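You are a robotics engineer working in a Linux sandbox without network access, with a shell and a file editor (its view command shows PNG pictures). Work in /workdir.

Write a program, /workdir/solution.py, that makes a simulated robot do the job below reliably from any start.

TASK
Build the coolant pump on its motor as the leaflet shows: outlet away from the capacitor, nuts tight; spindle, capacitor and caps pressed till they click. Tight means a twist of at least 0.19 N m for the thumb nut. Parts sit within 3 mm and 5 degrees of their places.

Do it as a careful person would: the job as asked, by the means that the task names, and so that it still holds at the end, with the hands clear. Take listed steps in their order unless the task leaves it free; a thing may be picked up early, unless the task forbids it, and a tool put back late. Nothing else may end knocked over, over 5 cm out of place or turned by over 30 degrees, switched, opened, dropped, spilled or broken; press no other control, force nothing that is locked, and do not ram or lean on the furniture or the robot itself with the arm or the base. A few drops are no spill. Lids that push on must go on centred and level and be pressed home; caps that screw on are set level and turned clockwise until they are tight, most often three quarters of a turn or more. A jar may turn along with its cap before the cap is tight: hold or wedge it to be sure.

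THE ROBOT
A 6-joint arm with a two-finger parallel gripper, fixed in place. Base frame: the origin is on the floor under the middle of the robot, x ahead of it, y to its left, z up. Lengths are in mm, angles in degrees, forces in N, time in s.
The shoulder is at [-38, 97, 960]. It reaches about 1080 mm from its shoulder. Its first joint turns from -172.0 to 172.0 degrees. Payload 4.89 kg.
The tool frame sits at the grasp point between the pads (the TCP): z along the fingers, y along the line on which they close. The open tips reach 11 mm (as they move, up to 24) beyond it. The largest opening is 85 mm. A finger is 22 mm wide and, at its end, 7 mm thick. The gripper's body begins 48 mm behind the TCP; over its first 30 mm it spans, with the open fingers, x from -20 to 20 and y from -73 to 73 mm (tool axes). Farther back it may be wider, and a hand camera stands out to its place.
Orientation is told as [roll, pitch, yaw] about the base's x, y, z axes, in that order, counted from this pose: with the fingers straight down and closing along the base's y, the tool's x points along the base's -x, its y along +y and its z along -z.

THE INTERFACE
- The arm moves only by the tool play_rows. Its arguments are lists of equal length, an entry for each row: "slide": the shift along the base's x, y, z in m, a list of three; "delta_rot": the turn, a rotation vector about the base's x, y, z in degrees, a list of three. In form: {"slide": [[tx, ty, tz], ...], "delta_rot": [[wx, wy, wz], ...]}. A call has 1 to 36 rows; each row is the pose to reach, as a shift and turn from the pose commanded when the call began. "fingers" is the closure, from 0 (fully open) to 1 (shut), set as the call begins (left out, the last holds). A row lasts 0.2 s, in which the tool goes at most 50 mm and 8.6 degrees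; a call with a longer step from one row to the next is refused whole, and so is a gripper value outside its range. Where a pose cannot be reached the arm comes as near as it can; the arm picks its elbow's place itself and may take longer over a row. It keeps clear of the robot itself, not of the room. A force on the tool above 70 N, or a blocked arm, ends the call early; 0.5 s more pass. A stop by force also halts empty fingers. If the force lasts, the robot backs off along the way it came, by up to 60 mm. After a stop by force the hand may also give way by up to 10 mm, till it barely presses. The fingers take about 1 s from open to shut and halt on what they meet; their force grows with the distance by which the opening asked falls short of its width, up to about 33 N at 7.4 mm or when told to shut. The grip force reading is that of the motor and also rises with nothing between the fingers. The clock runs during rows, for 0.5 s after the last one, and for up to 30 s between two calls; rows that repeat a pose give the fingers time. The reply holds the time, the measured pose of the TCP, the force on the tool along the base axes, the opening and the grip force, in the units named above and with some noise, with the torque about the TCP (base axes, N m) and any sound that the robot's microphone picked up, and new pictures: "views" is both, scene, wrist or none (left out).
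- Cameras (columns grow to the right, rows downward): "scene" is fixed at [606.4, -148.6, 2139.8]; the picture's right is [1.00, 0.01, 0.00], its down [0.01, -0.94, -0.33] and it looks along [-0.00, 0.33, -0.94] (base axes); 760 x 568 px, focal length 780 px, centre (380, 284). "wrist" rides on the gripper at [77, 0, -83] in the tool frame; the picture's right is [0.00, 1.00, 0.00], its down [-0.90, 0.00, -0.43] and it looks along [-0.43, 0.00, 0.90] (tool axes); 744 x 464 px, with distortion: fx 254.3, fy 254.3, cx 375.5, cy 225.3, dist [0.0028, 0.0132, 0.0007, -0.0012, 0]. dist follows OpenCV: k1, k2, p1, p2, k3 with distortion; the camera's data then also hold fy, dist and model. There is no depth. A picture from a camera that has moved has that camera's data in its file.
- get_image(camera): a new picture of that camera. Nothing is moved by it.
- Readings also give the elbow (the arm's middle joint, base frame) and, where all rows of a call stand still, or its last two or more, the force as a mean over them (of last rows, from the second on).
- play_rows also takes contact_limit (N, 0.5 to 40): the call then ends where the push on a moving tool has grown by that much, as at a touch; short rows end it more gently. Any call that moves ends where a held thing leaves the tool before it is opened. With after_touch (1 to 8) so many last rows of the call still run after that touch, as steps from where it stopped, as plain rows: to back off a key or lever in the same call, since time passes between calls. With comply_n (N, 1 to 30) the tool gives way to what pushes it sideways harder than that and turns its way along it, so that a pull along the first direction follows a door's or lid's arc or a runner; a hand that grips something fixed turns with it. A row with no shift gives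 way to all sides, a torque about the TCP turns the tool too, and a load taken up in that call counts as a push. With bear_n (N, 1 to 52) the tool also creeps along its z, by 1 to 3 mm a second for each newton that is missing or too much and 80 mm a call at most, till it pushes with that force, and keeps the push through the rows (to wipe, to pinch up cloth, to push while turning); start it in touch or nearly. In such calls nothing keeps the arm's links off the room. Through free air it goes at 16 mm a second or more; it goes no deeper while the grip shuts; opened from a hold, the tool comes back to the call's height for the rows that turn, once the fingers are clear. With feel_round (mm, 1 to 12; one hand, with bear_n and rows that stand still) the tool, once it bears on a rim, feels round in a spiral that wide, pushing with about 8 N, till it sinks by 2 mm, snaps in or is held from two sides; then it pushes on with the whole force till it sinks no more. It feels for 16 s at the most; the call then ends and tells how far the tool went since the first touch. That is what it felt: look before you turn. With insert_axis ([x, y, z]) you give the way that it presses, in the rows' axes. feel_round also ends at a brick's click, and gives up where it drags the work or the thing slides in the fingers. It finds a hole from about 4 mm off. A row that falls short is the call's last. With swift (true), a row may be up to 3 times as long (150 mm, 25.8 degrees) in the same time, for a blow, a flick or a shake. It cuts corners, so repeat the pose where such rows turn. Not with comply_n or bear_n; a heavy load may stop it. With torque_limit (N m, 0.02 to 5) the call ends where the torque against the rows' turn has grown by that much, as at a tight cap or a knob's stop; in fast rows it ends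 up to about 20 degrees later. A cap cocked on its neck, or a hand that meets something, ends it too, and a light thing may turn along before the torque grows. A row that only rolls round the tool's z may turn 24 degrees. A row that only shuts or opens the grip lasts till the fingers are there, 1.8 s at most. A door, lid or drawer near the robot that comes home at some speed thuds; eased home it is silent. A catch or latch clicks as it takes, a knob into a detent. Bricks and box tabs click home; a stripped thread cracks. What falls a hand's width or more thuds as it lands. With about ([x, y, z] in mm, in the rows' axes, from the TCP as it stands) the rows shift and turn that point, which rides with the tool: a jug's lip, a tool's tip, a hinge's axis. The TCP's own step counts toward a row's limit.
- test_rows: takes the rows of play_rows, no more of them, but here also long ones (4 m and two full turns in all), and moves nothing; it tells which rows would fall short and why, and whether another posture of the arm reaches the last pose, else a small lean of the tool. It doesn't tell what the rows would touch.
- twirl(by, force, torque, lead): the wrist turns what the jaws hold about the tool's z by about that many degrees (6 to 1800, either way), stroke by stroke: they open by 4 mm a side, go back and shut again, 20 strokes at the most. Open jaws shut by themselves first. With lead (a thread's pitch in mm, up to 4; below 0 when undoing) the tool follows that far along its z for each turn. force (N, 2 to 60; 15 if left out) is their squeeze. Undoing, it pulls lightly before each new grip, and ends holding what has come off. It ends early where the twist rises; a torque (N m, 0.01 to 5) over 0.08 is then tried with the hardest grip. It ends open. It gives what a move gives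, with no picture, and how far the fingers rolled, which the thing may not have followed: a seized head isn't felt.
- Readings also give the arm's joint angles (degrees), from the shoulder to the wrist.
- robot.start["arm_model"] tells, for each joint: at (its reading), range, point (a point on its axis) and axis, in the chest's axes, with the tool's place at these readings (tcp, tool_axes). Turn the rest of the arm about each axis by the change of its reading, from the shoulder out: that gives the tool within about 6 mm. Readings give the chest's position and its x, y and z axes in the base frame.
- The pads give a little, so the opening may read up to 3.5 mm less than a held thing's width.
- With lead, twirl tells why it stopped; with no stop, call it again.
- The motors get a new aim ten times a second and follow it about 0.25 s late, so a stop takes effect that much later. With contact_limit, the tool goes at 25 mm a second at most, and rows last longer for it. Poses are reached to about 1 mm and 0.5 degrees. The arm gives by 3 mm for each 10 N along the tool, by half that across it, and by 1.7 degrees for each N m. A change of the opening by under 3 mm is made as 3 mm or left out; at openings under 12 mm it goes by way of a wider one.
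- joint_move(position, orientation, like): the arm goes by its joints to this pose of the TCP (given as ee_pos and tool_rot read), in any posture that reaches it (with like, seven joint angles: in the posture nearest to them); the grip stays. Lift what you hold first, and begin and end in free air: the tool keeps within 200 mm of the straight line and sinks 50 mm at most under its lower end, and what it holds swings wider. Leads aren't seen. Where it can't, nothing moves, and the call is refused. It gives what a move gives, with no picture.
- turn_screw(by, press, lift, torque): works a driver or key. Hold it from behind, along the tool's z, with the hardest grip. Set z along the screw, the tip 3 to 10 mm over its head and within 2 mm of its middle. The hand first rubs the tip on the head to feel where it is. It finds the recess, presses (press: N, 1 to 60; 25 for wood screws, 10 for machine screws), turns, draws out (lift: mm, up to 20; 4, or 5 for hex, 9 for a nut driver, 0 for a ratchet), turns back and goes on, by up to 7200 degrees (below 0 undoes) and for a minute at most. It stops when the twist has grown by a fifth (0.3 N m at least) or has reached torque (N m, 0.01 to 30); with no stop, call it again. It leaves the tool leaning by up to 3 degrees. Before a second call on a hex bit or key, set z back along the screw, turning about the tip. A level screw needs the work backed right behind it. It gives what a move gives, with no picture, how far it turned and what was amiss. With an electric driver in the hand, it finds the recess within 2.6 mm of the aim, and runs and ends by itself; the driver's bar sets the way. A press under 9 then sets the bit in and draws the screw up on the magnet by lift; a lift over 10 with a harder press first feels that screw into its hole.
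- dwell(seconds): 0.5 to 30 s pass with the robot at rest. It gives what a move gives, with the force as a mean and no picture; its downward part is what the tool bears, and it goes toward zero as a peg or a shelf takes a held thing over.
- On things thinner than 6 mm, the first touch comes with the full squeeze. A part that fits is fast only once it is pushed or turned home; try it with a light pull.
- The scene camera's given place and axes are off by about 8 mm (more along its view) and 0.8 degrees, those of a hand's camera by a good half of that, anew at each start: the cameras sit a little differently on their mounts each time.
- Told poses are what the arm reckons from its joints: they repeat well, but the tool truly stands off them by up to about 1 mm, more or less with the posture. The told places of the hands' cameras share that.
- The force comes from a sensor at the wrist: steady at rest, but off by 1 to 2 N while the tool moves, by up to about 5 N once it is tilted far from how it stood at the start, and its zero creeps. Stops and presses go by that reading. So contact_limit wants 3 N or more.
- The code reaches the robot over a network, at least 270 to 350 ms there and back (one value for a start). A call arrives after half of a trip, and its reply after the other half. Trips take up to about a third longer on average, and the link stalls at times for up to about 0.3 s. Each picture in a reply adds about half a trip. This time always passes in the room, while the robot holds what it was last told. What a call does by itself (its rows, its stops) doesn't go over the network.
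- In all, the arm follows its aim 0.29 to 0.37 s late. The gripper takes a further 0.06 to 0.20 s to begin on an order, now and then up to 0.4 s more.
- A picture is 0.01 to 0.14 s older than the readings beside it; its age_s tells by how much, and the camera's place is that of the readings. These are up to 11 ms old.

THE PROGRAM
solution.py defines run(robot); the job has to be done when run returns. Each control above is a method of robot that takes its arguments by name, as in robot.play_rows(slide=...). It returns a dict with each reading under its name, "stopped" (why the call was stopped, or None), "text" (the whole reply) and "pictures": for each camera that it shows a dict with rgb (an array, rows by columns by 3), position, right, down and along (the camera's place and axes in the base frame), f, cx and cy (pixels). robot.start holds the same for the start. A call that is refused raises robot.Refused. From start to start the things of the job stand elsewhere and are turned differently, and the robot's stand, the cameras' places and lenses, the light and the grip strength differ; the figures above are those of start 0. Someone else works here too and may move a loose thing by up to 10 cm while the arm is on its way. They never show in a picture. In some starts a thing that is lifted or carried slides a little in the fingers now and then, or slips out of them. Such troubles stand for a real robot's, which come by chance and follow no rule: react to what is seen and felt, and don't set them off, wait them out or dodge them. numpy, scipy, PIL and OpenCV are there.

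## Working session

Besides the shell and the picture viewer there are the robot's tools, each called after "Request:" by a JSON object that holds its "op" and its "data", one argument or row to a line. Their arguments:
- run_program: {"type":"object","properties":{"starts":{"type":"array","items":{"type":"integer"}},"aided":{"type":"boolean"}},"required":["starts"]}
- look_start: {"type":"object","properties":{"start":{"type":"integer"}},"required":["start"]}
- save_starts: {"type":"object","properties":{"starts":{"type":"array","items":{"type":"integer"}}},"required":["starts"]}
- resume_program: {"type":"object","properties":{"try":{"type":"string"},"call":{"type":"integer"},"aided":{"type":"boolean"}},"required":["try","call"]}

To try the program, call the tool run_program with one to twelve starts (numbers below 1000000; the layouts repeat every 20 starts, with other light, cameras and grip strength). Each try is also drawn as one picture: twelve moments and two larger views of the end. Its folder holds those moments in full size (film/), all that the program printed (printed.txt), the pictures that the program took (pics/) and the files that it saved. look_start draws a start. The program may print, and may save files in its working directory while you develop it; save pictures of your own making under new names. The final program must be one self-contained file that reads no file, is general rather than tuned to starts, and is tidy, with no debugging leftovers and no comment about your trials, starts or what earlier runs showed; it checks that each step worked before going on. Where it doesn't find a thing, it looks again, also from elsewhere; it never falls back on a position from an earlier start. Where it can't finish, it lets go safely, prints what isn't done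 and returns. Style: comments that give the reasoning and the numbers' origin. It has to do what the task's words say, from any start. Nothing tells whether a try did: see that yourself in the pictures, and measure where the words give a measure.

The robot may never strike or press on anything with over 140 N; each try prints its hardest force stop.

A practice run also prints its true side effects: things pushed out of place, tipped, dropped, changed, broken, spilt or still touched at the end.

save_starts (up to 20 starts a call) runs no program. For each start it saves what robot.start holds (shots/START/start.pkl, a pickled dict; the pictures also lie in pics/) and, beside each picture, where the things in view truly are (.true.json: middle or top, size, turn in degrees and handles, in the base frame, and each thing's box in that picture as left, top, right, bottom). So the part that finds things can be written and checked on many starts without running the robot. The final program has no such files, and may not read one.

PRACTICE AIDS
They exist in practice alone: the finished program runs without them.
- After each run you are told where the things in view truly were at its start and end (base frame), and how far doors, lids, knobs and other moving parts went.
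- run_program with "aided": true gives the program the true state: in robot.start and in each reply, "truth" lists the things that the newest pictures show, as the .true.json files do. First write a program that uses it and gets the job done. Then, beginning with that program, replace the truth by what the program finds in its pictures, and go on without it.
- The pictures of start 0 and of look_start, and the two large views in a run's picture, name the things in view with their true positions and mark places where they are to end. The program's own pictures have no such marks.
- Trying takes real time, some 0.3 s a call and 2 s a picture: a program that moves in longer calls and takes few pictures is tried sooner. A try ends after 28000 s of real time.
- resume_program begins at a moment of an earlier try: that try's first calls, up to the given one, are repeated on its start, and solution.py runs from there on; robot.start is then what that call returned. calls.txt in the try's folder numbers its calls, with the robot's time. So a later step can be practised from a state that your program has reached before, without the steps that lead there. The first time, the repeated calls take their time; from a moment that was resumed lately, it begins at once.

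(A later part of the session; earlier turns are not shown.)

```bash
cd /workdir && cat src/e_bench.py
```

```text
# ---------------------------------------------------------------------------
# What stands where on the bench
# ---------------------------------------------------------------------------

SURVEY_HEIGHT = BENCH + 310     # of the TCP; the leaflet, the tallest thing, is 265 mm high
# Directions about 20 degrees apart in which a loose part's axis may point; refine does the rest.
AXES = [np.sin(np.radians(tilt)) * level(azimuth) + np.cos(np.radians(tilt)) * Z
        for tilt, count in ((0, 1), (180, 1), (90, 24), (28, 9), (53, 14), (73, 16), (107, 16), (127, 14), (152, 9))
        for azimuth in np.arange(count) * 360 / count]
# The classes in which a part of each colour may show: grey parts have black on them too.
LOOKS = {GREY: (GREY, DARK), DARK: (DARK,), YELLOW: (YELLOW,), RED: (RED,)}


def resting(shape, T, place):
    """The pose with T's orientation whose middle is over that place and whose lowest point is at its height."""
    T = pose(T[:3, :3], 0)
    return moved(T, place - np.r_[apply(T, shape.middle)[:2], apply(T, shape.hull)[:, 2].min()])


def nearest_views(views, place, others, count):
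    """The views that see that place from nearest by."""
    probe = place + grid((-8, 8), (-8, 8), (0,))
    good = [view for view in views if view.shows(probe).all() and angle(view.eye - place, Z) < 65
            and not any(other.hides(probe, view.eye).all() for other in others)]
    return sorted(good, key=lambda view: norm(view.eye - place))[:count]


def own_colour(shape, T, views, others):
    """The share of the shape in the pictures that has its colour. The casing's outlet, which alone tells how it is
    turned, has to have that colour by itself too."""
    shares = [1.0]
    for solids in [shape.solids] + [OUTLET] * (shape is CASING):
        seen = []
        for view in views:
            if shape.colour == RED:         # thin rings: the middle of the wall counts
                ring = solids[0]
                P = apply(T, ring.circle((ring.radius + ring.bore) / 2, (ring.z0 + ring.z1) / 2, 24)[0])
                u, v = view.project(P[view.shows(P)]).round().astype(int).T
                seen.extend(view.colours[v, u])
            else:
                seen.extend(view.colours[grown(view.outline(solids, T), -1) & view.free(others)])
        shares += [float(np.mean(np.isin(seen, LOOKS[shape.colour])))] if seen else []
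    return min(shares)


def suspects(colour, area, thickness):
    """The parts that a patch of that colour, area and half width can be. The casing covers 6500 square mm,
    the can 2600, the impeller and the capacitor 1400 each, a cap 600, a nut 500 and the spindle 350."""
    if thickness > 55 or (area > 4500 and colour != DARK):
        return []
    if colour == RED:
        return [WASHER, SEAL]
    if colour == YELLOW:
        return [NUT, CAP] * bool(thickness < 21) + [CAN] * bool(area > 800)
    if area > 3000 and colour == DARK:
        return [CASING]
    return [IMPELLER, CAPACITOR] * bool(area > 300) + [SPINDLE] * bool(thickness < 7)


class Bench:
    def __init__(self):
        self.outline = None         # of the mat
        self.pump = self.kit = self.leaflet = None
        self.boards, self.parts = [], []
        self.wanted = []            # the shapes of the parts that are not yet on the pump
        self.stock = list(STOCK)    # the places on the parts board that have not been emptied

    @property
    def large(self):
        return [thing for thing in (self.pump, self.leaflet) if thing] + self.boards

    def others(self, *but):
        return [thing for thing in self.large + self.parts if thing not in but]

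    def inside(self, xy):
        """How far the point lies inside the edge of the mat; as long as that is not seen, it may be anywhere."""
        return 0.0 if self.outline is None else cv2.pointPolygonTest(self.outline, (float(xy[0]), float(xy[1])), True)

    def on_plan(self, plan):
        """The cells of the plan that lie on the mat."""
        return filled((plan.count,) * 2, (self.outline[:, 0] - plan.corner) / plan.cell)

    def heights(self, xy, radius):
        """The heights at which the lowest point of a part at that place may be: on the mat or on a plate."""
        gaps = [thing.distance([np.r_[xy[:2], BENCH + 5]])[0] for thing in self.boards + [self.pump]]
        return BENCH + (np.linspace(0, BOARD, 4) if min(gaps) < radius else np.zeros(1))

    # -- the large things --

    def find_mat(self, views):
        plan = Plan((0, 0), 1500, 8)
        weights = [plan.weight(view, view.free(), BENCH) for view in views]
        mat = sum(w * plan.lay(view, view.colours == MAT, BENCH) for view, w in zip(views, weights))
        labels, _ = ndimage.label(grown(grown(mat > 0.5 * sum(weights) + 1e-3, -1), 2))
        sizes = np.bincount(labels.ravel(), minlength=2)[1:]
        if sizes.max() * plan.cell ** 2 > 100 ** 2:
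            cells = np.isin(labels, 1 + np.nonzero(sizes > 0.15 * sizes.max())[0])
            self.outline = cv2.convexHull(plan.xy[grown(cells, -1)].astype(np.float32))

    def whole(self):
        """Centre and half width of a square that holds the mat."""
        low, high = self.outline.min(0)[0], self.outline.max(0)[0]
        return (low + high) / 2, float((high - low).max() / 2)

    def find_large(self, shape, views, centre, half, others, yaws=range(0, 360, 4), reach=6):
        """The best fit of a large thing in that square, as (share, pose)."""
        found = sweep(shape, views, [view.free(others) for view in views], centre, half, yaws)
        tried, fits = [], []
        for _, T in found:
            if len(tried) < 5 and all(angle(T[:3, 0], A[:3, 0]) > 30 or norm(T[:3, 3] - A[:3, 3]) > 40 for A in tried):
                tried.append(T)
                near = sorted(views, key=lambda view: norm(view.eye - T[:3, 3]))[:5]
                T = refine(shape, T, near, (6, 6, 0, 0, 0, 3), (reach, 0.7 * reach, 3, 2, 1.5), others=others)
                fits.append((*match(shape, T, near, others), T))
        share, _, T = max(fits, key=lambda fit: fit[0] * (fit[1] > -np.inf))
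        return share, T

    def find_pump(self, views, calibrate):
        """Look for it all over the mat. With calibrate, a first fit of the camera's mount is made on it."""
        known = self.pump or Thing(MOTOR, shift(z=BENCH))
        _, T = self.find_large(known.shape, views, *self.whole(), [])
        T[2, 3] = known.pose[2, 3]
        near = sorted(views, key=lambda view: norm(view.eye - T[:3, 3]))[:5]
        for _ in range(2 * calibrate):
            T = refine(known.shape, T, near, (8, 8, 0, 0, 0, 3), (8, 6, 4, 3, 2, 1.5, 1.5), calibrate=True)
        if match(known.shape, T, near)[0] < 0.25:
            raise Trouble("the motor is not seen")
        self.pump = Thing(known.shape, T, 1.0)

    def follow_pump(self, views, least=0.33):
        """Refine where the pump stands. Someone may have moved it by 100 mm, so it is sought that far."""
        pump, others = self.pump, self.others(self.pump)
        T = refine(pump.shape, pump.pose, views, (4, 4, 0, 0, 0, 2), (5, 4, 3, 2, 1.5, 1.5), others=others)
        share, _ = match(pump.shape, T, views, others)
        if share < least:
            share, T = self.find_large(pump.shape, views, T[:3, 3], 130, [], heading(T[:3, 0]) + span(60, 3))
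            T[2, 3] = pump.pose[2, 3]
        if share < least:
            raise Trouble("the pump is not where it was")
        pump.pose, pump.share = T, share

    def find_boards(self, views):
        self.boards, self.kit = [], None
        for shape in (KIT_BOARD, BARE_BOARD):
            share, T = self.find_large(shape, views, *self.whole(), self.large)
            if share > 0.3:
                self.boards.append(Thing(shape, T, 1.0))
                self.kit = self.boards[-1] if shape is KIT_BOARD else self.kit

    def find_leaflet(self, views, base):
        """Its foot is the one long straight border of the mat that is left, away from the bench's own edges."""
        self.leaflet = None
        centre, half = self.whole()
        plan = Plan(centre, half, 16)
        inner = plan.xy[grown(self.on_plan(plan), -3)]
        inner = np.c_[inner, np.full(len(inner), BENCH)]
        masks = []
        for view in views:
            ahead = inner[apply(inverse(view.camera), inner)[:, 2] > 50]
            masks.append(filled(view.lens.frame.shape, view.project(ahead)) & view.free(self.large))
        facing = heading(centre - base[:2]) - 90
        _, T = sweep(LEAFLET, views, masks, centre, half, facing + span(60, 1.5))[0]
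        self.leaflet = Thing(LEAFLET, refine(LEAFLET, T, views, (0, 4, 0, 0, 0, 1), frame=T[:3, :3]), 4.0)

    # -- the loose parts --

    def fit(self, shape, T, views, others):
        """Refine a part's pose; gives it as a thing that knows how well it fits. Wrong colours count against
        it, and so does a lowest point that is more than 2 mm off the heights at which it may rest."""
        T = refine(shape, T, views, (4, 4, 4, 10, 10, 10), others=others)
        if shape.colour == RED and lean(T) > 90:        # the washers and the seal are the same both ways up
            T = T @ shift(z=shape.height) @ turn(180 * X)
        middle, flat = apply(T, shape.middle), Z * np.sign(T[2, 2])
        heights = self.heights(middle, shape.radius)
        # The pictures tell a lean only to about 1 mm at the rim, and with no plate to lean on a part stands flat.
        if angle(T[:3, 2], flat) < (15 if len(heights) == 1 else np.degrees((1 + (shape.colour == RED) / 2) / shape.radius)):
            T = shift(*middle) @ swing(T[:3, 2], flat) @ shift(*-middle) @ T
            T = refine(shape, T, views, (2, 2, 2, 0, 0, 2), (2, 1.5, 1.5), others=others)
        thing = Thing(shape, T, 1.0 if views[0].eye[2] < SURVEY_HEIGHT else 3.0)
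        thing.share, thing.evidence = match(shape, T, views, others)
        astray = np.abs(apply(T, shape.hull)[:, 2].min() - heights).min()
        due = 0.6 if shape is CAPACITOR else 0.85       # its bright sides mirror the mat
        wrong = due - own_colour(shape, T, views, [other for other in others if other not in self.boards])
        thing.evidence -= shape.radius * len(views) * (6 * max(wrong, 0) + max(astray - 1 - thing.doubt, 0))
        return thing

    def identify(self, shapes, xy, views, others, half=14):
        """Which of the shapes lies at that place, and how? None if none of them fits."""
        place = np.r_[xy[:2], BENCH]
        views = nearest_views(views, place + 18 * Z, others, 3)
        if not views or not shapes:
            return None
        others = [other for other in others if any(other.may_hide(place, 90, view.eye) for view in views)]
        step = (views[0].eye[2] - BENCH) / 170          # about a pixel and a half
        narrow, found = grid(span(3 * step, step), span(3 * step, step), (-2, 0, 2)), []
        for shape in shapes:
            wide = grid(span(half, step), span(half, step), self.heights(xy, shape.radius + half) - BENCH)
            turns = [along(axis, 0) for axis in AXES] if shape.is_round else [turn(a * Z) for a in range(0, 360, 6)]
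            poses = [T for _, T in search(shape, [resting(shape, T, place) for T in turns], wide, views[:2], others)]
            if not shape.is_round:
                # The casing's four lugs look alike, and it leans by up to 10 degrees on the edge of a board.
                leans = [0 * Z] + [9 * level(a) for a in range(0, 360, 45)]
                poses = [T @ shift(z=35) @ turn(quarter * Z) @ turn(w) @ shift(z=-35)
                         for T in poses[:2] for quarter in (0, 90, 180, 270) for w in leans]
            best = search(shape, poses[:12 if shape.is_round else None], narrow, views, others)
            fits = [self.fit(shape, T, views, others) for _, T in best[:5]]
            # The best fit is refined further, together with the poses that look most like it.
            alike = ([np.eye(4), shift(z=shape.height) @ turn(180 * X)] if shape.is_round
                     else [turn(quarter * Z) for quarter in (0, 90, 180, 270)])
            for _ in range(2):
                T = max(fits, key=lambda thing: thing.evidence).pose
                fits += [self.fit(shape, T @ change, views, others) for change in alike]
            found += fits
        thing = max(found, key=lambda thing: thing.evidence)
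        return thing if thing.evidence > 0 else None

    def find_all(self, views):
        """Find the loose parts anew. The small ones hardly show from afar, so they are taken to be in their places
        on the parts board until a close look says otherwise."""
        self.parts = []
        for shape, place in self.stock if self.kit else ():
            self.parts.append(Thing(shape, self.kit.pose @ shift(*place), 2.0))
            self.parts[-1].stock = shape, place
        self.find_parts(views, *self.whole())

    def confirm_stock(self, part, views):
        """Is the part in its place? It stands upright at a known height there, so only x and y are sought."""
        shape, others = part.shape, self.others(part)
        _, T = search(shape, [part.pose], grid(span(6, 0.7), span(6, 0.7), (0,)), views, others)[0]
        part.pose, part.doubt = refine(shape, T, views, (1, 1, 0, 0, 0, 0), (2, 1.5, 1.5), others=others), 1.0
        part.share, part.evidence = match(shape, part.pose, views, others)
        return part.share > 0.25 and own_colour(shape, part.pose, views, ()) > 0.4

    def unexplained(self, views, plan):
        """For each cell, whether most views show something on it that is not known, and the votes for its colour."""
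        votes, total = np.zeros((5, plan.count, plan.count)), 1e-3
        raised = np.zeros((plan.count, plan.count), bool)
        cells = np.c_[plan.xy.reshape(-1, 2), np.full(plan.count ** 2, BENCH + 5)]
        for board in self.boards:
            raised |= (distance_to(board.shape.solids[:1], board.pose, cells) < 0).reshape(raised.shape)
        for view in views:
            free = view.free([thing for thing in self.others() if thing not in self.boards])
            colours = view.colours.copy()
            for board in self.boards:
                free &= ~grown(view.outline(board.shape.solids[1:], board.pose), 3)
                # On a grey board, a grey part shows only by its edges.
                face = view.outline([Box(board.shape.solids[0].low + BOARD * Z, board.shape.solids[0].high)], board.pose)
                edgy = grown(grown((view.edge_maps.max(0) > 130) & grown(face, -5), 4), -5)
                colours[grown(view.outline(board.shape.solids[:1], board.pose), 3) & (colours == GREY) & ~edgy] = MAT
            for z, cells in ((BENCH + 2, ~raised), (BENCH + BOARD + 2, raised)):
                weight = plan.weight(view, free, z) * cells
                total = total + weight
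                votes += [weight * plan.lay(view, colours == k, z) for k in range(5)]
        return votes[1:].sum(0) > 0.7 * total, votes

    def find_parts(self, views, centre, half):
        """Add whatever else lies in that square. What fits no part is kept as something to stay clear of."""
        plan = Plan(centre, half, 2.0)
        marked, votes = self.unexplained(views, plan)
        marked &= grown(self.on_plan(plan), -4)

        def explain(thing, margin):
            xy = plan.xy[marked]
            heights = np.arange(5, 60, 10) if thing in self.parts else (5,)
            marked[marked] = np.min([thing.distance(np.c_[xy, np.full(len(xy), BENCH + z)]) for z in heights], 0) > margin

        for thing in self.others(*self.boards):
            explain(thing, 4)
        for _ in range(40):
            labels, _ = ndimage.label(marked, np.ones((3, 3)))
            sizes = np.bincount(labels.ravel(), minlength=2)[1:] * plan.cell ** 2
            if sizes.max() < 70:
                break
            blob = labels == 1 + sizes.argmax()
            depth = ndimage.distance_transform_edt(blob) * plan.cell
            colour = 1 + int(votes[1:, blob & (depth >= 0.5 * depth.max())].sum(1).argmax())
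            around = np.linalg.norm(plan.xy - plan.xy[np.unravel_index(depth.argmax(), depth.shape)], axis=2)
            patch = blob & (around < max(3 * depth.max(), 20 if colour == YELLOW else 62))
            shapes = [shape for shape in suspects(colour, patch.sum() * plan.cell ** 2, depth.max())
                      if self.wanted.count(shape) > sum(part.stock[0] is shape for part in self.parts if part.stock)]
            middle = plan.xy[patch & (around < 30) if CASING in shapes else patch].mean(0)
            thing = self.identify(shapes, middle, views, self.others())
            if thing:
                self.parts.append(thing)
                explain(thing, 3 + thing.shape.height / 5)      # the taller a thing, the more its patch is smeared
                marked &= around > 5
            else:
                if depth.max() > 7:
                    (x, y), radius = cv2.minEnclosingCircle(plan.xy[patch].astype(np.float32))
                    shape = Shape("something", [Ring(radius, 0, min(2 * radius, 65))], colour)
                    self.parts.append(Thing(shape, shift(x, y, BENCH)))
                marked &= ~patch

    def comb(self, shape, views):
        """Colour misses a grey part on a grey board, and one that mirrors the mat. So this tries one shape wherever
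        the pictures show edges that the large things do not account for. Gives the fits, the best first."""
        plan, tall = Plan(*self.whole(), 5.0), [self.pump, self.leaflet]
        heights = BENCH + np.array((10, 30, 55))
        busy, total = np.zeros((2, len(heights), plan.count, plan.count))
        for view in views:
            free = view.free(tall)
            edges = (view.edge_maps.max(0) > 130) & free
            for outline in (view.outline([solid], board.pose) for board in self.boards for solid in board.shape.solids):
                edges &= ~grown(outline, 2) | grown(outline, -3)
            for k, z in enumerate(heights):
                weight = plan.weight(view, free, z)
                busy[k] += weight * plan.lay(view, cv2.GaussianBlur(edges * 1.0, (0, 0), 3), z)
                total[k] += weight
        busy = ndimage.gaussian_filter(busy / (total + 0.1), (0, 1.2, 1.2)).max(0) * grown(self.on_plan(plan), -2)
        fits = []
        for _ in range(30):
            xy = plan.xy[np.unravel_index(busy.argmax(), busy.shape)]
            busy[np.linalg.norm(plan.xy - xy, axis=2) < 28] = 0
            fits += filter(None, [self.identify([shape], xy, views, self.large, 18)])
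        leads = []
        for thing in sorted(fits, key=lambda thing: -thing.evidence):
            near = [part for part in self.parts + leads if norm(part.middle - thing.middle) < shape.radius]
            if all(part.shape is not shape and part.evidence < 1.5 * thing.evidence for part in near):
                leads.append(thing)
        return leads
```

```bash
cd /workdir && cat src/f_arm.py src/g_scout.py
```

```text
# ---------------------------------------------------------------------------
# The arm
# ---------------------------------------------------------------------------

DOWN = np.diag([-1.0, 1.0, -1.0, 1.0])      # the tool's axes at roll, pitch and yaw 0
OPEN = 85.0
STIFFNESS = 2.6     # N for each mm that the arm gives along the tool


class Trouble(Exception):
    """A step did not work; it may be tried again."""


class NoWay(Trouble):
    """A move was not begun, as it would leave the arm's reach or meet something."""


def pointing_down(yaw, place=(0, 0, 0)):
    return shift(*place) @ turn(yaw * Z) @ DOWN


def lean_and_yaw(T):
    """Splits the tool's orientation into a lean (a level rotation vector) after a yaw."""
    swing = unit(np.cross(-Z, T[:3, 2])) * angle(-Z, T[:3, 2])
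    return swing, heading(-(turn(-swing) @ T)[:3, 0])


class Kinematics:
    """The arm's joints, to tell beforehand what it reaches and where its links will be."""

    def __init__(self, start):
        model = start["arm_model"]
        chest = pose(np.array(start["chest axes"]).T, start["chest position"])
        self.real = [i for i, axis in enumerate(model["axis"]) if norm(axis) > 0.5]
        self.points = apply(chest, model["point"])[self.real]
        self.axes = unit(np.array(model["axis"])[self.real] @ chest[:3, :3].T)
        self.zero = np.array(model["at"], float)[self.real]
        self.tool = chest @ pose(np.array(model["tool_axes"]).T, model["tcp"])
        # With the upper arm leaning back by over 17 degrees, or the elbow bent by over 157, the arm meets the robot's
        # body. The model is good to 6 mm, which a nearly straight elbow turns into 14 degrees.
        self.limits = np.array(model["range"], float)[self.real] + (6, -6)
        self.limits[1, 0], self.limits[2] = -14.5, (15.0, 154.0)

    def forward(self, q):
        T, points, axes = np.eye(4), [], []
        for point, axis, change in zip(self.points, self.axes, q - self.zero):
            points.append(T[:3, :3] @ point + T[:3, 3])
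            axes.append(T[:3, :3] @ axis)
            step = turn(axis * change)
            step[:3, 3] = point - step[:3, :3] @ point
            T = T @ step
        return T @ self.tool, np.array(points), np.array(axes)

    def excess(self, q):
        """How far the joints are out of their ranges."""
        return float(np.max(np.maximum(np.maximum(self.limits[:, 0] - q, q - self.limits[:, 1]), 0)))

    def solve(self, T, q=None, leeway=0.0):
        """Joint angles for the pose, near q or else in the arm's working posture; None if one of them is out of
        its range by more than the leeway."""
        free = q is None
        if free:
            first = self.zero[0] + wrap(heading(T[:3, 3] - self.points[0]) - heading(self.tool[:3, 3] - self.points[0]))
            q = np.array([first, 30.0, 80.0, 110.0, 90.0, wrap(first - lean_and_yaw(T)[1])])
        for _ in range(25):
            now, points, axes = self.forward(q)
            error = np.r_[T[:3, 3] - now[:3, 3], 300 * cv2.Rodrigues(T[:3, :3] @ now[:3, :3].T)[0].ravel()]
            if norm(error) < 0.3:
                q = np.r_[q[:5], wrap(q[5]) if free else q[5]]
                return q if self.excess(q) <= leeway else None
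            J = np.c_[np.cross(axes, now[:3, 3] - points), 300 * axes].T
            step = np.degrees(np.linalg.solve(J.T @ J + 25 * np.eye(6), J.T @ error))
            q = q + step * min(1.0, 25 / np.abs(step).max())
        return None

    def links(self, q):
        """Centres and radii of balls that hold the forearm, the three wrist joints and the gripper's base."""
        T, points, _ = self.forward(q)
        base, wrist = apply(T, [(0, 0, -112), (0, 0, -242)])
        chain = [(base, wrist, 42, 1.2), (wrist, points[4], 50, 1.25), (points[4], points[3], 50, 1.2),
                 (points[3], points[2], 52, 0.8)]
        balls = [(a + k * (b - a), radius) for a, b, radius, beyond in chain for k in np.linspace(0, beyond, 8)]
        return np.array([c for c, _ in balls]), np.array([r for _, r in balls], float)


class Arm:
    """Plays rows. They count from the pose that was last commanded, so that pose is kept here as aim."""

    def __init__(self, robot):
        self.robot, self.reply = robot, robot.start
        self.kinematics = Kinematics(robot.start)
        self.aim = self.pose
        self.clicked = False        # set when a click is heard

    @property
    def pose(self):
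        rotation = Rotation.from_euler("xyz", self.reply["tool_rot"], degrees=True).as_matrix()
        return pose(rotation, self.reply["ee_pos"]) @ DOWN

    @property
    def width(self):
        return float(self.reply["gripper_width"])

    @property
    def force(self):
        return np.array(self.reply.get("mean force", self.reply["wrist_force"]), float)

    @property
    def joints(self):
        return np.array(self.reply["joint angles"], float)[self.kinematics.real]

    def reaches(self, T):
        return self.kinematics.solve(T) is not None

    def outward(self, place):
        """The level way from the first joint's axis to that place."""
        return (place - self.kinematics.points[0]) * (1, 1, 0)

    def within_reach(self, T):
        """The pose, brought towards the middle of the arm's reach (600 mm out) by as much as it takes."""
        out = self.outward(T[:3, 3])
        way = unit(out) * np.sign(600 - norm(out))
        return next((P for P in (moved(T, d * way) for d in range(0, 200, 10)) if self.reaches(P)), T)

    def call(self, control, **arguments):
        """Any control; the aim is then taken to be where the tool is. Gives the reason of a stop, or ""."""
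        try:
            self.reply = getattr(self.robot, control)(**arguments)
        except self.robot.Refused as refusal:
            raise Trouble(f"a move was refused: {refusal}") from None
        self.aim = self.pose
        heard = [line for line in self.reply["text"].splitlines() if line.startswith("heard")]
        self.clicked |= any("snap" in line or "click" in line for line in heard)
        if "left the tool" in (self.reply["stopped"] or ""):
            raise Trouble("the part slipped out of the fingers")
        return self.reply["stopped"] or ""

    def play(self, poses, **options):
        """One call of rows. True if a touch ended it."""
        start = self.aim
        stop = self.call("play_rows", slide=[((T - start)[:3, 3] / 1000).tolist() for T in poses],
                         delta_rot=[turn_between(start, T).tolist() for T in poses], **options)
        if "as much as was asked" in stop:
            # The commanded pose stays on the rows' line, at the point that the tool got to.
            line = [blend(A, B, k) for A, B in zip([start] + poses, poses) for k in np.linspace(0, 1, 30)]
            self.aim = min(line, key=lambda T: norm((T - self.pose)[:3, 3]) + norm(turn_between(T, self.pose)))
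            return True
        if stop or "out of reach" in self.reply["text"]:
            raise Trouble("the arm did not get there: " + (stop or "out of reach"))
        self.aim = poses[-1]
        return False

    def follow(self, poses, last=None, **options):
        """Any number of rows, ending at rest, with the further options last for the last call. True at a touch."""
        # A row may go 50 mm and 8.6 degrees.
        poses = [T for A, B in zip([self.aim] + poses + poses[-1:], poses + poses[-1:] * 2) for T in steps_between(A, B, 49, 8.5)]
        while poses:
            # A call has 36 rows at most, and a rotation vector tells no more than half a turn.
            turned = np.cumsum([norm(turn_between(A, B)) for A, B in zip([self.aim] + poses, poses[:36])])
            count = int(np.sum(turned < 170))
            rows, poses = poses[:count], poses[count:]
            if self.play(rows, **options, **({} if poses else last or {})):
                return True
        return False

    def slide(self, T, step=10.0, **options):
        """Go straight to the pose in rows of so many mm."""
        return self.follow(steps_between(self.aim, T, step, 4.0), **options)

    def settle(self, T):
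        """Go to a pose close by, in free air. The arm keeps within 0.6 mm of its aim; beyond that the aim as
        reckoned here has drifted, and is set right."""
        for _ in range(2):
            self.slide(T, 3.0)
            if norm((self.pose - T)[:3, 3]) < 0.8 and norm(turn_between(self.pose, T)) < 0.4:
                return
            self.aim = blend(self.aim, self.pose, 0.8)
        self.slide(T, 3.0)

    def set_fingers(self, width, **options):
        self.play([self.aim] * 3, fingers=float(np.clip(1 - width / OPEN, 0, 1)), **options)

    def route(self, corners):
        """Eased rows from corner to corner, as a list of legs of (pose, joints); None if it leaves the reach.
        The tool turns the way round that keeps the last joint in its range."""
        q, legs, leeway = self.joints, [], self.kinematics.excess(self.joints) + 3
        for A, B in zip(corners, corners[1:]):
            goal = self.kinematics.solve(B)
            if goal is None:
                return None
            (lean_a, yaw_a), (lean_b, yaw_b) = lean_and_yaw(A), lean_and_yaw(B)
            about = (goal[0] - goal[5]) - (q[0] - q[5])
            spin, way = about + wrap(yaw_b - yaw_a - about), (B - A)[:3, 3]
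            # Easing makes the longest row 1.57 times the mean one.
            nearest = min(norm(self.outward(A[:3, 3])), norm(self.outward(B[:3, 3])), 480)
            count = int(np.ceil(max(norm(way) / 27, (abs(spin) + norm(lean_b - lean_a)) / 5.2, 2)))
            legs.append([])
            for k in (1 - np.cos(np.pi * np.arange(1, count + 1) / count)) / 2:
                out = self.outward(A[:3, 3] + k * way)
                place = A[:3, 3] + k * way + unit(out) * max(nearest - norm(out), 0)       # round the robot's body
                T = moved(turn(lean_a + k * (lean_b - lean_a)) @ pointing_down(yaw_a + k * spin), place)
                q = self.kinematics.solve(T, q, leeway)
                if q is None:
                    return None
                legs[-1].append((T, q))
        return legs


# ---------------------------------------------------------------------------
# Moving about over the bench and looking at it
# ---------------------------------------------------------------------------

COMFORT = 12.0                  # a gap beyond which more room is of no use


def gaps(points, room, things):
    """How near the points come to the bench and to each solid of the things, less the room that they need."""
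    found = [(points[:, 2] - room).min() - BENCH]
    for thing in things:
        near = np.linalg.norm(points - thing.middle, axis=1) - room < thing.shape.radius + 2 * COMFORT
        if near.any():
            local = apply(inverse(thing.pose), points[near])
            found += [(solid.distance(local) - room[near]).min() - thing.doubt for solid in thing.shape.solids]
    return np.array(found)


def crowding(found):
    return float(np.sum(np.maximum(1 - found / COMFORT, 0) ** 2))


def way_out(T):
    """The steepest way up that runs along the pads."""
    return unit(Z - T[2, 1] * T[:3, 1])


class Scout:
    """Moves the hand in free air, and keeps the picture of the bench up to date."""

    def __init__(self, robot):
        self.arm, self.bench = Arm(robot), Bench()
        self.lens = Lens(robot.start["pictures"]["wrist"])
        self.base = self.arm.kinematics.points[0] * (1, 1, 0)
        self.held = None            # the part in the hand; its pose is in the tool frame
        self.calibrated = False

    def facing(self, place):
        """The yaw at which the last joint is in the middle of its range, and the camera on the robot's side."""
        return heading(place - self.base)

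    def body(self, T, width, joints=None, loaded=True):
        """Points on the hand at pose T, on the links behind it and on what it holds, and the room that each needs."""
        points, room = hand_points(round(width))
        pieces = [(apply(T, points), room)]
        if joints is not None:
            pieces.append(self.arm.kinematics.links(joints))
        if self.held and loaded:
            pieces.append((apply(T @ self.held.pose, self.held.shape.hull), np.zeros(len(self.held.shape.hull))))
        return np.vstack([p for p, _ in pieces]), np.concatenate([room for _, room in pieces])

    def clearance(self, T, width, things, loaded=True):
        """The gaps round the arm with the tool at T; one far below 0 if it does not reach there."""
        joints = self.arm.kinematics.solve(T)
        return np.array([-1e3]) if joints is None else gaps(*self.body(T, width, joints, loaded), things)

    @property
    def ceiling(self):
        """The level above which nothing is met that someone could have moved into the way."""
        return BENCH + self.bench.pump.shape.height + 20 if self.bench.leaflet else SURVEY_HEIGHT - 30

    def lowest(self, T):
        return self.body(T, self.arm.width)[0][:, 2].min()

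    def goto(self, T, **last):
        """Go to a pose in free air: straight if it is near, else up, over everything and down.
        Under the ceiling the hand goes slowly and stops at a touch."""
        arm, start, things = self.arm, self.arm.aim, self.bench.others()
        over = max(self.ceiling + P[2, 3] - self.lowest(P) for P in (start, T))
        ways = [[start, T]] if norm((T - start)[:2, 3]) < 130 and norm(turn_between(start, T)) < 20 else []
        ways += [[start, *(arm.within_reach(moved(P, max(over + more - P[2, 3], 0) * Z)) for P in (start, T)), T]
                 for more in (2, 50, 100)]
        for corners in ways:
            legs = arm.route([A for A, B in zip(corners, corners[1:]) if norm(A - B) > 0.01] + [T])
            if legs is not None:
                # The first leg leads away from whatever the hand is at, and only has to come no nearer to it.
                least = [min(gaps(*self.body(start, arm.width, arm.joints), things).min() - 1, 2)] + [2] * 2
                if all(gaps(*self.body(P, arm.width, q), things).min() > gap
                       for leg, gap in zip(legs, least) for P, q in leg):
                    break
        else:
            raise NoWay("there is no clear way for the arm")
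        fast, slow = [], []
        for P in (P for leg in legs for P, _ in leg):
            before = fast[-1] if fast else start
            rising = not slow and (P - before)[2, 3] > norm((P - before)[:2, 3]) - 1e-6 and P[2, 3] < over
            (fast if not slow and (rising or self.lowest(P) > self.ceiling - 15) else slow).append(P)
        if fast or not slow:
            arm.follow(fast or [T], last=None if slow else last)
        if slow and arm.follow(slow, last=last, contact_limit=8):
            raise Trouble("the hand touched something on its way")

    def retreat(self):
        """Draw the hand out of whatever it is at, and up to the ceiling."""
        arm = self.arm
        for way, most in ((way_out(arm.aim), 45), (Z, np.inf)):
            rise = min(self.ceiling - self.lowest(arm.aim), most)
            if rise > 1 and arm.slide(arm.within_reach(moved(arm.aim, rise * way)), 5.0, contact_limit=15):
                raise Trouble("the hand touched something on its way up")

    def view(self):
        """The picture that came with the last reply."""
        view = View(self.arm.reply, self.lens)
        if self.held:
            view.held = Thing(self.held.shape, view.tool @ self.held.pose)
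        return view

    def look(self, T):
        self.goto(T, views="wrist")
        return self.view()

    def looks(self, poses):
        """Pictures from those of the poses to which there is a way."""
        views = []
        for T in poses:
            with contextlib.suppress(NoWay):
                views.append(self.look(T))
        return views

    def tour(self, radii=(480, 720), apart=22, height=SURVEY_HEIGHT):
        """Pictures from stations so many degrees apart on arcs about the robot, wherever the mat is under them."""
        first = self.facing(self.arm.aim[:3, 3])
        stations = [pointing_down(a, self.base + radius * level(a) + height * Z)
                    for a in first + span(110, apart) for radius in radii]
        stations, views = [T for T in stations if self.arm.reaches(T)], []
        margin = 50 if self.held else -50       # a part is not carried out over the floor
        while useful := [k for k, T in enumerate(stations) if self.bench.inside(T[:3, 3]) > margin]:
            views += self.looks([stations.pop(min(useful, key=lambda k: norm(stations[k] - self.arm.aim)))])
            if views and not self.bench.leaflet:        # the first tour also has to find the mat
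                if self.bench.outline is None:
                    self.lens.balance(views[-1:])
                self.bench.find_mat(views)
        if self.bench.outline is None or len(views) < 3:
            raise Trouble("the bench is not seen")
        return views

    def calibrate(self):
        """Fit the camera's mount together with the motor's pose, from six sides of it."""
        pump, mount = self.bench.pump, self.lens.mount
        for _ in range(3):
            over = apply(pump.pose, (FLANGE + 105) * Z)
            self.bench.follow_pump([self.look(pointing_down(self.facing(over), over + 40 * Z))], least=0.2)
            over = apply(pump.pose, (FLANGE + 105) * Z)
            poses = [shift(*over) @ turn((self.facing(over) + yaw) * Z) @ turn(tilt * Y) @ DOWN
                     for yaw, tilt in ((-95, 0), (-35, -25), (10, 25), (55, -25), (115, 0), (10, 0))]
            views = self.looks(T for T in poses if self.clearance(T, OPEN, self.bench.large).min() > COMFORT)
            T = refine(pump.shape, pump.pose, views, (8, 8, 2, 0, 0, 3), (12, 10, 8, 6, 4, 3, 2, 1.5, 1.5),
                       calibrate=True)
            # Each picture has to agree, or the motor was moved between two of them.
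            if len(views) > 3 and min(match(pump.shape, T, [view])[0] for view in views) > 0.4:
                pump.pose, self.calibrated = T, True
                return
            self.lens.mount = mount
        raise Trouble("the camera could not be calibrated on the motor")

    def survey(self):
        """Find everything anew. Gives the pictures."""
        bench, views = self.bench, self.tour()
        bench.boards, bench.parts = [], []
        bench.find_pump(views, not self.calibrated)
        bench.find_boards(views)
        bench.find_leaflet(views, self.base)
        if not self.calibrated:
            self.calibrate()
            bench.find_mat(views)
            bench.find_boards(views)
            bench.find_leaflet(views, self.base)
        bench.find_all(views)
        return views

    def close_views(self, thing, ends=False):
        """Three pictures of a thing from as near as there is room for: two from the sides, one from above it.
        With ends, the first two look at the ends of a lying thing, from 45 degrees."""
        things, top = self.bench.others(), np.r_[thing.middle[:2], apply(thing.pose, thing.shape.hull)[:, 2].max()]
        probe, aside, choices = apply(thing.pose, thing.shape.hull[::7]), 135 if ends else 55, []
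        for height, yaw in itertools.product(np.array((35, 70, 120, 180)) + thing.shape.radius, span(150, 30)):
            over = pointing_down(self.facing(top) + yaw, top)
            cost = height / 60 + abs(yaw) / 200 + 5 * ends * abs(over[:3, 0] @ thing.pose[:3, 2])
            if cost < min((c for c, _ in choices), default=np.inf):
                poses = []
                for offset in ((-35, -aside, -height), (-35, aside, -height), (0, 0, -height)):
                    wish = over @ shift(*offset)
                    poses.append(self.arm.within_reach(wish))
                    eye = (poses[-1] @ self.lens.mount)[:3, 3]
                    hidden = np.any([other.hides(probe, eye) for other in things if other is not thing], 0)
                    gap = self.clearance(poses[-1], self.arm.width, things).min()
                    cost += norm(wish - poses[-1]) / 60 + 3 * np.mean(hidden) + 100 * (gap < COMFORT)
                choices.append((cost, poses))
        return self.looks(min(choices, key=lambda choice: choice[0])[1])
```

```bash
cd /workdir && cat src/h_handler.py
```

```text
# ---------------------------------------------------------------------------
# Finding a part, picking it up and setting it down
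# ---------------------------------------------------------------------------

# How far the tool may tilt about the line on which it closes before the hand meets the bench: with the camera
# underneath, and with the camera on top. Between the two, a part can be turned by a right angle in one move.
TILTS = (-41.0, 59.0)
TIGHT = -1.2        # the least gap round a grip; a known thing's doubt of 1 mm may be used up, as the hand feels its way
TIP_PLACES = grid(span(9, 0.5), (0,), np.arange(-12, 2, 0.5))


def opening(shape):
    """A part's place is known to about 1.5 mm; this leaves 3.7 mm on either side."""
    return shape.grip + 7.4


def tilt_of(T):
    return float(np.degrees(np.arctan2(T[2, 0], -T[2, 2])))


def straight_grip(part):
    """The tool's pose in the part's frame, coming along its axis. Only on a post can the tips go under its foot."""
    shape = part.shape
    tips = shape.tips if part.stock else max(shape.tips, 0.7)
    return shift(0, shape.offset, tips + fingertip(shape.grip)) @ DOWN


def slanted_grip(shape, band, slant, rests):
    """The same for a tool that leans against the part's axis, and how deep the band then lies in the pads. The
    pads' corners stay 1.2 mm over the part's lowest point in each of the orientations in which it is to rest."""
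    frame = shift(0, shape.offset, np.mean(band)) @ turn(slant * Y)
    tips = TIP_PLACES
    line = apply(turn(-slant * Y), np.outer(np.linspace(*band, 7) - np.mean(band), Z)) - tips[:, None]
    depth = np.minimum(11 - np.abs(line[..., 0]), line[..., 2]).clip(-1, 5).mean(1)
    corners = tips[:, None] + grid((-11, 11), np.array((-1, 1)) * (opening(shape) / 2 + 7), (0,))
    for R in rests:
        depth[apply(R @ frame, corners)[..., 2].min(1) < apply(R, shape.hull)[:, 2].min() + 1.2] = -np.inf
    return frame @ shift(*tips[depth.argmax()]) @ shift(z=fingertip(shape.grip)) @ DOWN, depth.max()


class Handler(Scout):
    def __init__(self, robot):
        super().__init__(robot)
        self.grasp = None       # the held part's pose in the tool frame when the fingers closed
        self.grasp_tilt = 0.0   # the tool's tilt then; at that tilt the part can rest again
        self.missed = []        # tool poses at which a grip has failed

    def inspect(self, part):
        """Look closely at a part, and put what is there in its stead. Gives that, or None."""
        bench, views = self.bench, self.close_views(part)
        if part.stock and bench.confirm_stock(part, views):
            return part
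        # Whatever else was taken to be right there may be a second guess at the same thing.
        bench.parts = [other for other in bench.parts if other is not part and (
            other.stock or norm((other.middle - part.middle)[:2]) > 0.8 * part.shape.radius)]
        alike = [shape for shape in dict.fromkeys(bench.wanted) if part.shape.colour in LOOKS[shape.colour]]
        found = bench.identify(alike, part.middle, views, bench.others())
        if found and found.shape is CAP and abs(lean(found.pose) - 90) < 40:     # from above, its ends look alike
            bench.parts.append(found)
            ends = self.close_views(found, ends=True)
            bench.parts.remove(found)
            found = bench.identify([CAP], found.middle, ends, bench.others(), 6)
        bench.parts += [found] if found else []
        # This also finds neighbours that have come since the survey, and a part that was moved a little way.
        bench.find_parts(views, part.middle, 70 if found else 130)
        return found

    def leads(self, shape, first):
        """Things that may be a part of that shape, the likeliest first: those that are known, then those that a new
        survey shows, then those that a slower tour from half the height shows."""
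        bench, seen = self.bench, []

        def known():
            for _ in range(6):
                parts = [part for part in bench.parts if part.shape is shape and part not in seen]
                if parts:
                    seen.append(min(parts, key=lambda part: (part is not first, part.evidence < 2 * shape.radius,
                                                             norm(part.middle - bench.pump.middle))))
                    yield seen[-1]

        yield from known()
        views = self.survey()
        yield from known()
        yield from bench.comb(shape, views)[:5]
        views = self.tour((420, 570, 720, 860), 14, BENCH + 190)
        bench.stock = [entry for entry in bench.stock if entry[0] is not shape]
        bench.find_all(views)
        yield from known()
        yield from bench.comb(shape, views)[:5]

    def find(self, shape, first=None):
        """A loose part of that shape, as seen from close by. What lies over 1020 mm out is beyond every grip."""
        for lead in self.leads(shape, first):
            part = self.inspect(lead) if norm(self.arm.outward(lead.middle)) < 1020 else None
            if part and part.shape is shape:
                return part
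        raise Trouble(f"no {shape.name} is to be seen")

    def grips(self, part, slants, goals):
        """The grips that leave room, as (cost, grip, tilt), the best first. At that tilt of the tool, the part
        leans by one of the goals; for a goal of None it is not set down."""
        things, found = self.bench.others(part), []
        level_spin = heading(apply(inverse(pose(part.pose[:3, :3], 0)), Z))
        bands = part.shape.bands[:1 if None in goals else None]
        for spin, slant, goal, band in itertools.product(level_spin + np.arange(0, 360, 12), slants, goals, bands):
            spun = turn(spin * Z)
            T = part.pose @ spun @ turn(slant * Y) @ DOWN
            tilts = [tilt_of(T)] + ([] if goal is None else [slant + goal * np.sign(tilt_of(T) - slant + 1e-6)])
            if abs(T[2, 1]) > 0.42 or min(tilts) < TILTS[0] or max(tilts) > TILTS[1]:
                continue
            if goal is None and slant == 0:
                grip, depth = straight_grip(part), 5.0
            else:
                grip, depth = slanted_grip(part.shape, band, slant,
                                           [part.pose @ spun] + [turn((tilt - slant) * Y) for tilt in tilts[1:]])
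            T = part.pose @ spun @ grip
            room = self.clearance(T, opening(part.shape), things) if depth > 0 else np.array([-np.inf])
            if room.min() > TIGHT and self.arm.reaches(moved(T, 50 * way_out(T))):
                cost = (crowding(room) + (5 - depth) / 2 + 4 * abs(T[2, 1]) + (slant / 50) ** 2
                        + sum(max(tilt / most for most in TILTS) ** 4 for tilt in tilts) + (goal or 0) % 90 / 15
                        + 2 * max(0.5 - room.min(), 0) + abs(wrap(lean_and_yaw(T)[1] - self.facing(T[:3, 3]))) / 400
                        + 2 * sum(norm((T - M)[:3, 3]) < 12 and angle(T[:3, 0], M[:3, 0]) < 40 for M in self.missed))
                found.append((cost, spun @ grip, None if goal is None else tilts[1]))
        return sorted(found, key=lambda entry: entry[0])

    def pick(self, part, grip):
        arm, bench, shape = self.arm, self.bench, part.shape
        T = part.pose @ grip
        up, width = way_out(T), opening(shape)
        self.missed.append(T)
        arm.set_fingers(width)
        view = self.look(moved(T, 45 * up))
        share, evidence = match(shape, part.pose, [view], bench.others(part))
        if evidence > -np.inf and share < 0.45 * part.share:
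            raise Trouble(f"the {shape.name} has been moved")
        arm.settle(moved(T, 32 * up))
        # A thin ring that is not on its post is only held if the fingertips stand on whatever it lies on.
        sink = 3.5 if shape.height < 6 and not part.stock else 0.0
        if arm.slide(moved(T, -sink * up), 2.0 if sink else 3.0, contact_limit=4):
            if (arm.pose - T)[:3, 3] @ up > 2.5:
                raise Trouble(f"the fingers met something beside the {shape.name}")
            arm.slide(moved(arm.aim, (fingertip(shape.grip) - fingertip(width) - 0.3) * up))     # closing tips advance
        arm.set_fingers(0)
        if part.stock:
            bench.stock.remove(part.stock)
            part.stock = None
        if not -4.5 < arm.width - shape.grip < 2.5:
            self.let_go(width)
            raise Trouble(f"the fingers did not close on the {shape.name}")
        # The pads centre the part between them and square it; along them it stays where it lay.
        error = inverse(arm.pose) @ T
        self.grasp = shift(error[0, 3], 0, error[2, 3]) @ turn(turn_between(np.eye(4), error) * Y) @ inverse(grip)
        self.held, self.grasp_tilt = Thing(shape, self.grasp), tilt_of(T)
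        bench.parts = [other for other in bench.parts if other is not part]
        arm.slide(moved(arm.aim, 45 * up), 5.0, views="wrist")
        self.check_hold(self.view())
        self.missed.pop()

    @property
    def gripping(self):
        """The pads give, so the opening reads up to 3.5 mm under a part's width."""
        return bool(self.held) and -4.5 < self.arm.width - self.held.shape.grip < 2.5

    def check_hold(self, view):
        """See how the part sits in the fingers. One picture tells that it has slid or turned along the pads, but
        not well enough to fit it so: it then has to be set down and taken again."""
        held, view.held = self.held, None
        shape, axes = held.shape, view.tool[:3, :3]
        if not self.gripping:
            raise Trouble(f"the {shape.name} is not in the fingers")

        def fitted(T, spread):
            T = refine(shape, T, [view], spread, (3, 2, 1.5, 1.5), axes)
            return match(shape, T, [view])[0], T

        held.share, T = fitted(view.tool @ self.grasp, (0.6, 0.2, 0.3, 0, 0.5, 1))
        pads, down = shift(z=fingertip(shape.grip) - 4), -way_out(view.tool)
        turned = [view.tool @ pads @ turn(a * Y) @ inverse(pads) @ self.grasp for a in span(24, 4)]
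        slides = grid(np.arange(-3, 14, 0.6), (-1, 0, 1)) @ [down, np.cross(down, axes[:, 1])]
        share, slid = max((fitted(S, (0.6, 0.2, 0.6, 0, 2, 1)) for _, S in search(shape, turned, slides, [view])[:4]),
                          key=lambda fit: fit[0])
        log('slide', share - held.share)
        # The pads' own edges look like the thin grey spindle's, so it takes more to tell that this has slid.
        firm = share - held.share < (0.35 if shape is SPINDLE else 0.14)
        view.held = Thing(shape, T if firm else slid)
        held.pose = inverse(view.tool) @ view.held.pose
        if not firm:
            self.grasp = held.pose
            raise Trouble(f"the {shape.name} has slid in the fingers")

    def let_go(self, width, **last):
        """Open the fingers to that width and draw them away."""
        arm = self.arm
        arm.set_fingers(width)
        self.held = None
        arm.slide(moved(arm.aim, 45 * way_out(arm.aim)), 6.0, **last)

    def free_places(self, tilt):
        """Tool poses with that tilt at which the held part rests on a free spot of the mat, the best first."""
        bench, held, things = self.bench, self.held, self.bench.others()
        plan = Plan(*bench.whole(), 15)
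        inside = ndimage.distance_transform_edt(np.pad(bench.on_plan(plan), 1))[1:-1, 1:-1] * plan.cell
        spots, inside = plan.xy[inside > 60], inside[inside > 60]
        spots = np.c_[spots, np.full(len(spots), BENCH)]
        room = np.min([thing.distance(spots + 5 * Z) for thing in things], 0) - held.shape.radius
        # 580 mm out, the arm can tilt the tool every way. A part that is dropped near the edge rolls off the bench.
        costs = (np.abs(np.linalg.norm(self.arm.outward(spots), axis=1) - 580) / 120 - np.minimum(room, 70) / 25
                 + np.linalg.norm(spots - self.arm.aim[:3, 3], axis=1) / 250 + np.maximum(170 - inside, 0) / 30
                 + 100 * (room < 12))
        found = []
        while costs.min() < min((cost for cost, _ in found), default=50):
            k = costs.argmin()
            for yaw in range(0, 360, 30):
                T = turn(yaw * Z) @ turn(tilt * Y) @ DOWN
                T = resting(held.shape, T @ held.pose, spots[k]) @ inverse(held.pose)
                # The fingertips may reach a little under a thin part; then it is they that come to rest.
                room = self.clearance(moved(T, 4 * Z), opening(held.shape), things, loaded=False)
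                if room.min() > 0 and self.arm.reaches(moved(T, 70 * Z)):
                    found.append((costs[k] + 2 * crowding(room[1:]), T))
            costs[np.linalg.norm(spots - spots[k], axis=1) < 35] = np.inf
        return [T for _, T in sorted(found, key=lambda entry: entry[0])]

    def set_down(self, tilt):
        """Set the held part on the mat with the tool at that tilt. Gives it as a thing."""
        arm, bench, shape = self.arm, self.bench, self.held.shape
        for _ in range(4):
            T = next(iter(self.free_places(tilt)), None)
            if T is None:
                break
            spot = np.r_[apply(T @ self.held.pose, shape.middle)[:2], BENCH]
            # Until the spot has proved free and within reach it counts as taken, so that a new try goes elsewhere.
            taken = Thing(Shape("something", [Ring(shape.radius, 0, 40)]), shift(*spot))
            bench.parts.append(taken)
            view = self.look(moved(T, 70 * Z))
            ground = grid(*[span(shape.radius + 8, 2)] * 2, (0,))
            ground = spot + ground[np.linalg.norm(ground, axis=1) < shape.radius + 8]
            u, v = view.project(ground[view.shows(ground)]).round().astype(int).T
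            if np.sum((view.colours[v, u] != MAT) & view.free()[v, u]) > 25:
                continue
            if arm.slide(moved(T, 20 * Z), 5.0, contact_limit=5):
                raise Trouble(f"the {shape.name} met something on its way down")
            if not arm.slide(moved(T, -14 * Z), 1.5, contact_limit=3):
                raise Trouble(f"the {shape.name} did not come to rest on the mat")
            part = Thing(shape, resting(shape, arm.pose @ self.held.pose, spot), 3.0)
            arm.slide(moved(arm.aim, 0.5 * Z))
            self.let_go(opening(shape))
            bench.parts[bench.parts.index(taken)] = part
            return part
        raise Trouble(f"there is no room to set the {shape.name} down")
```

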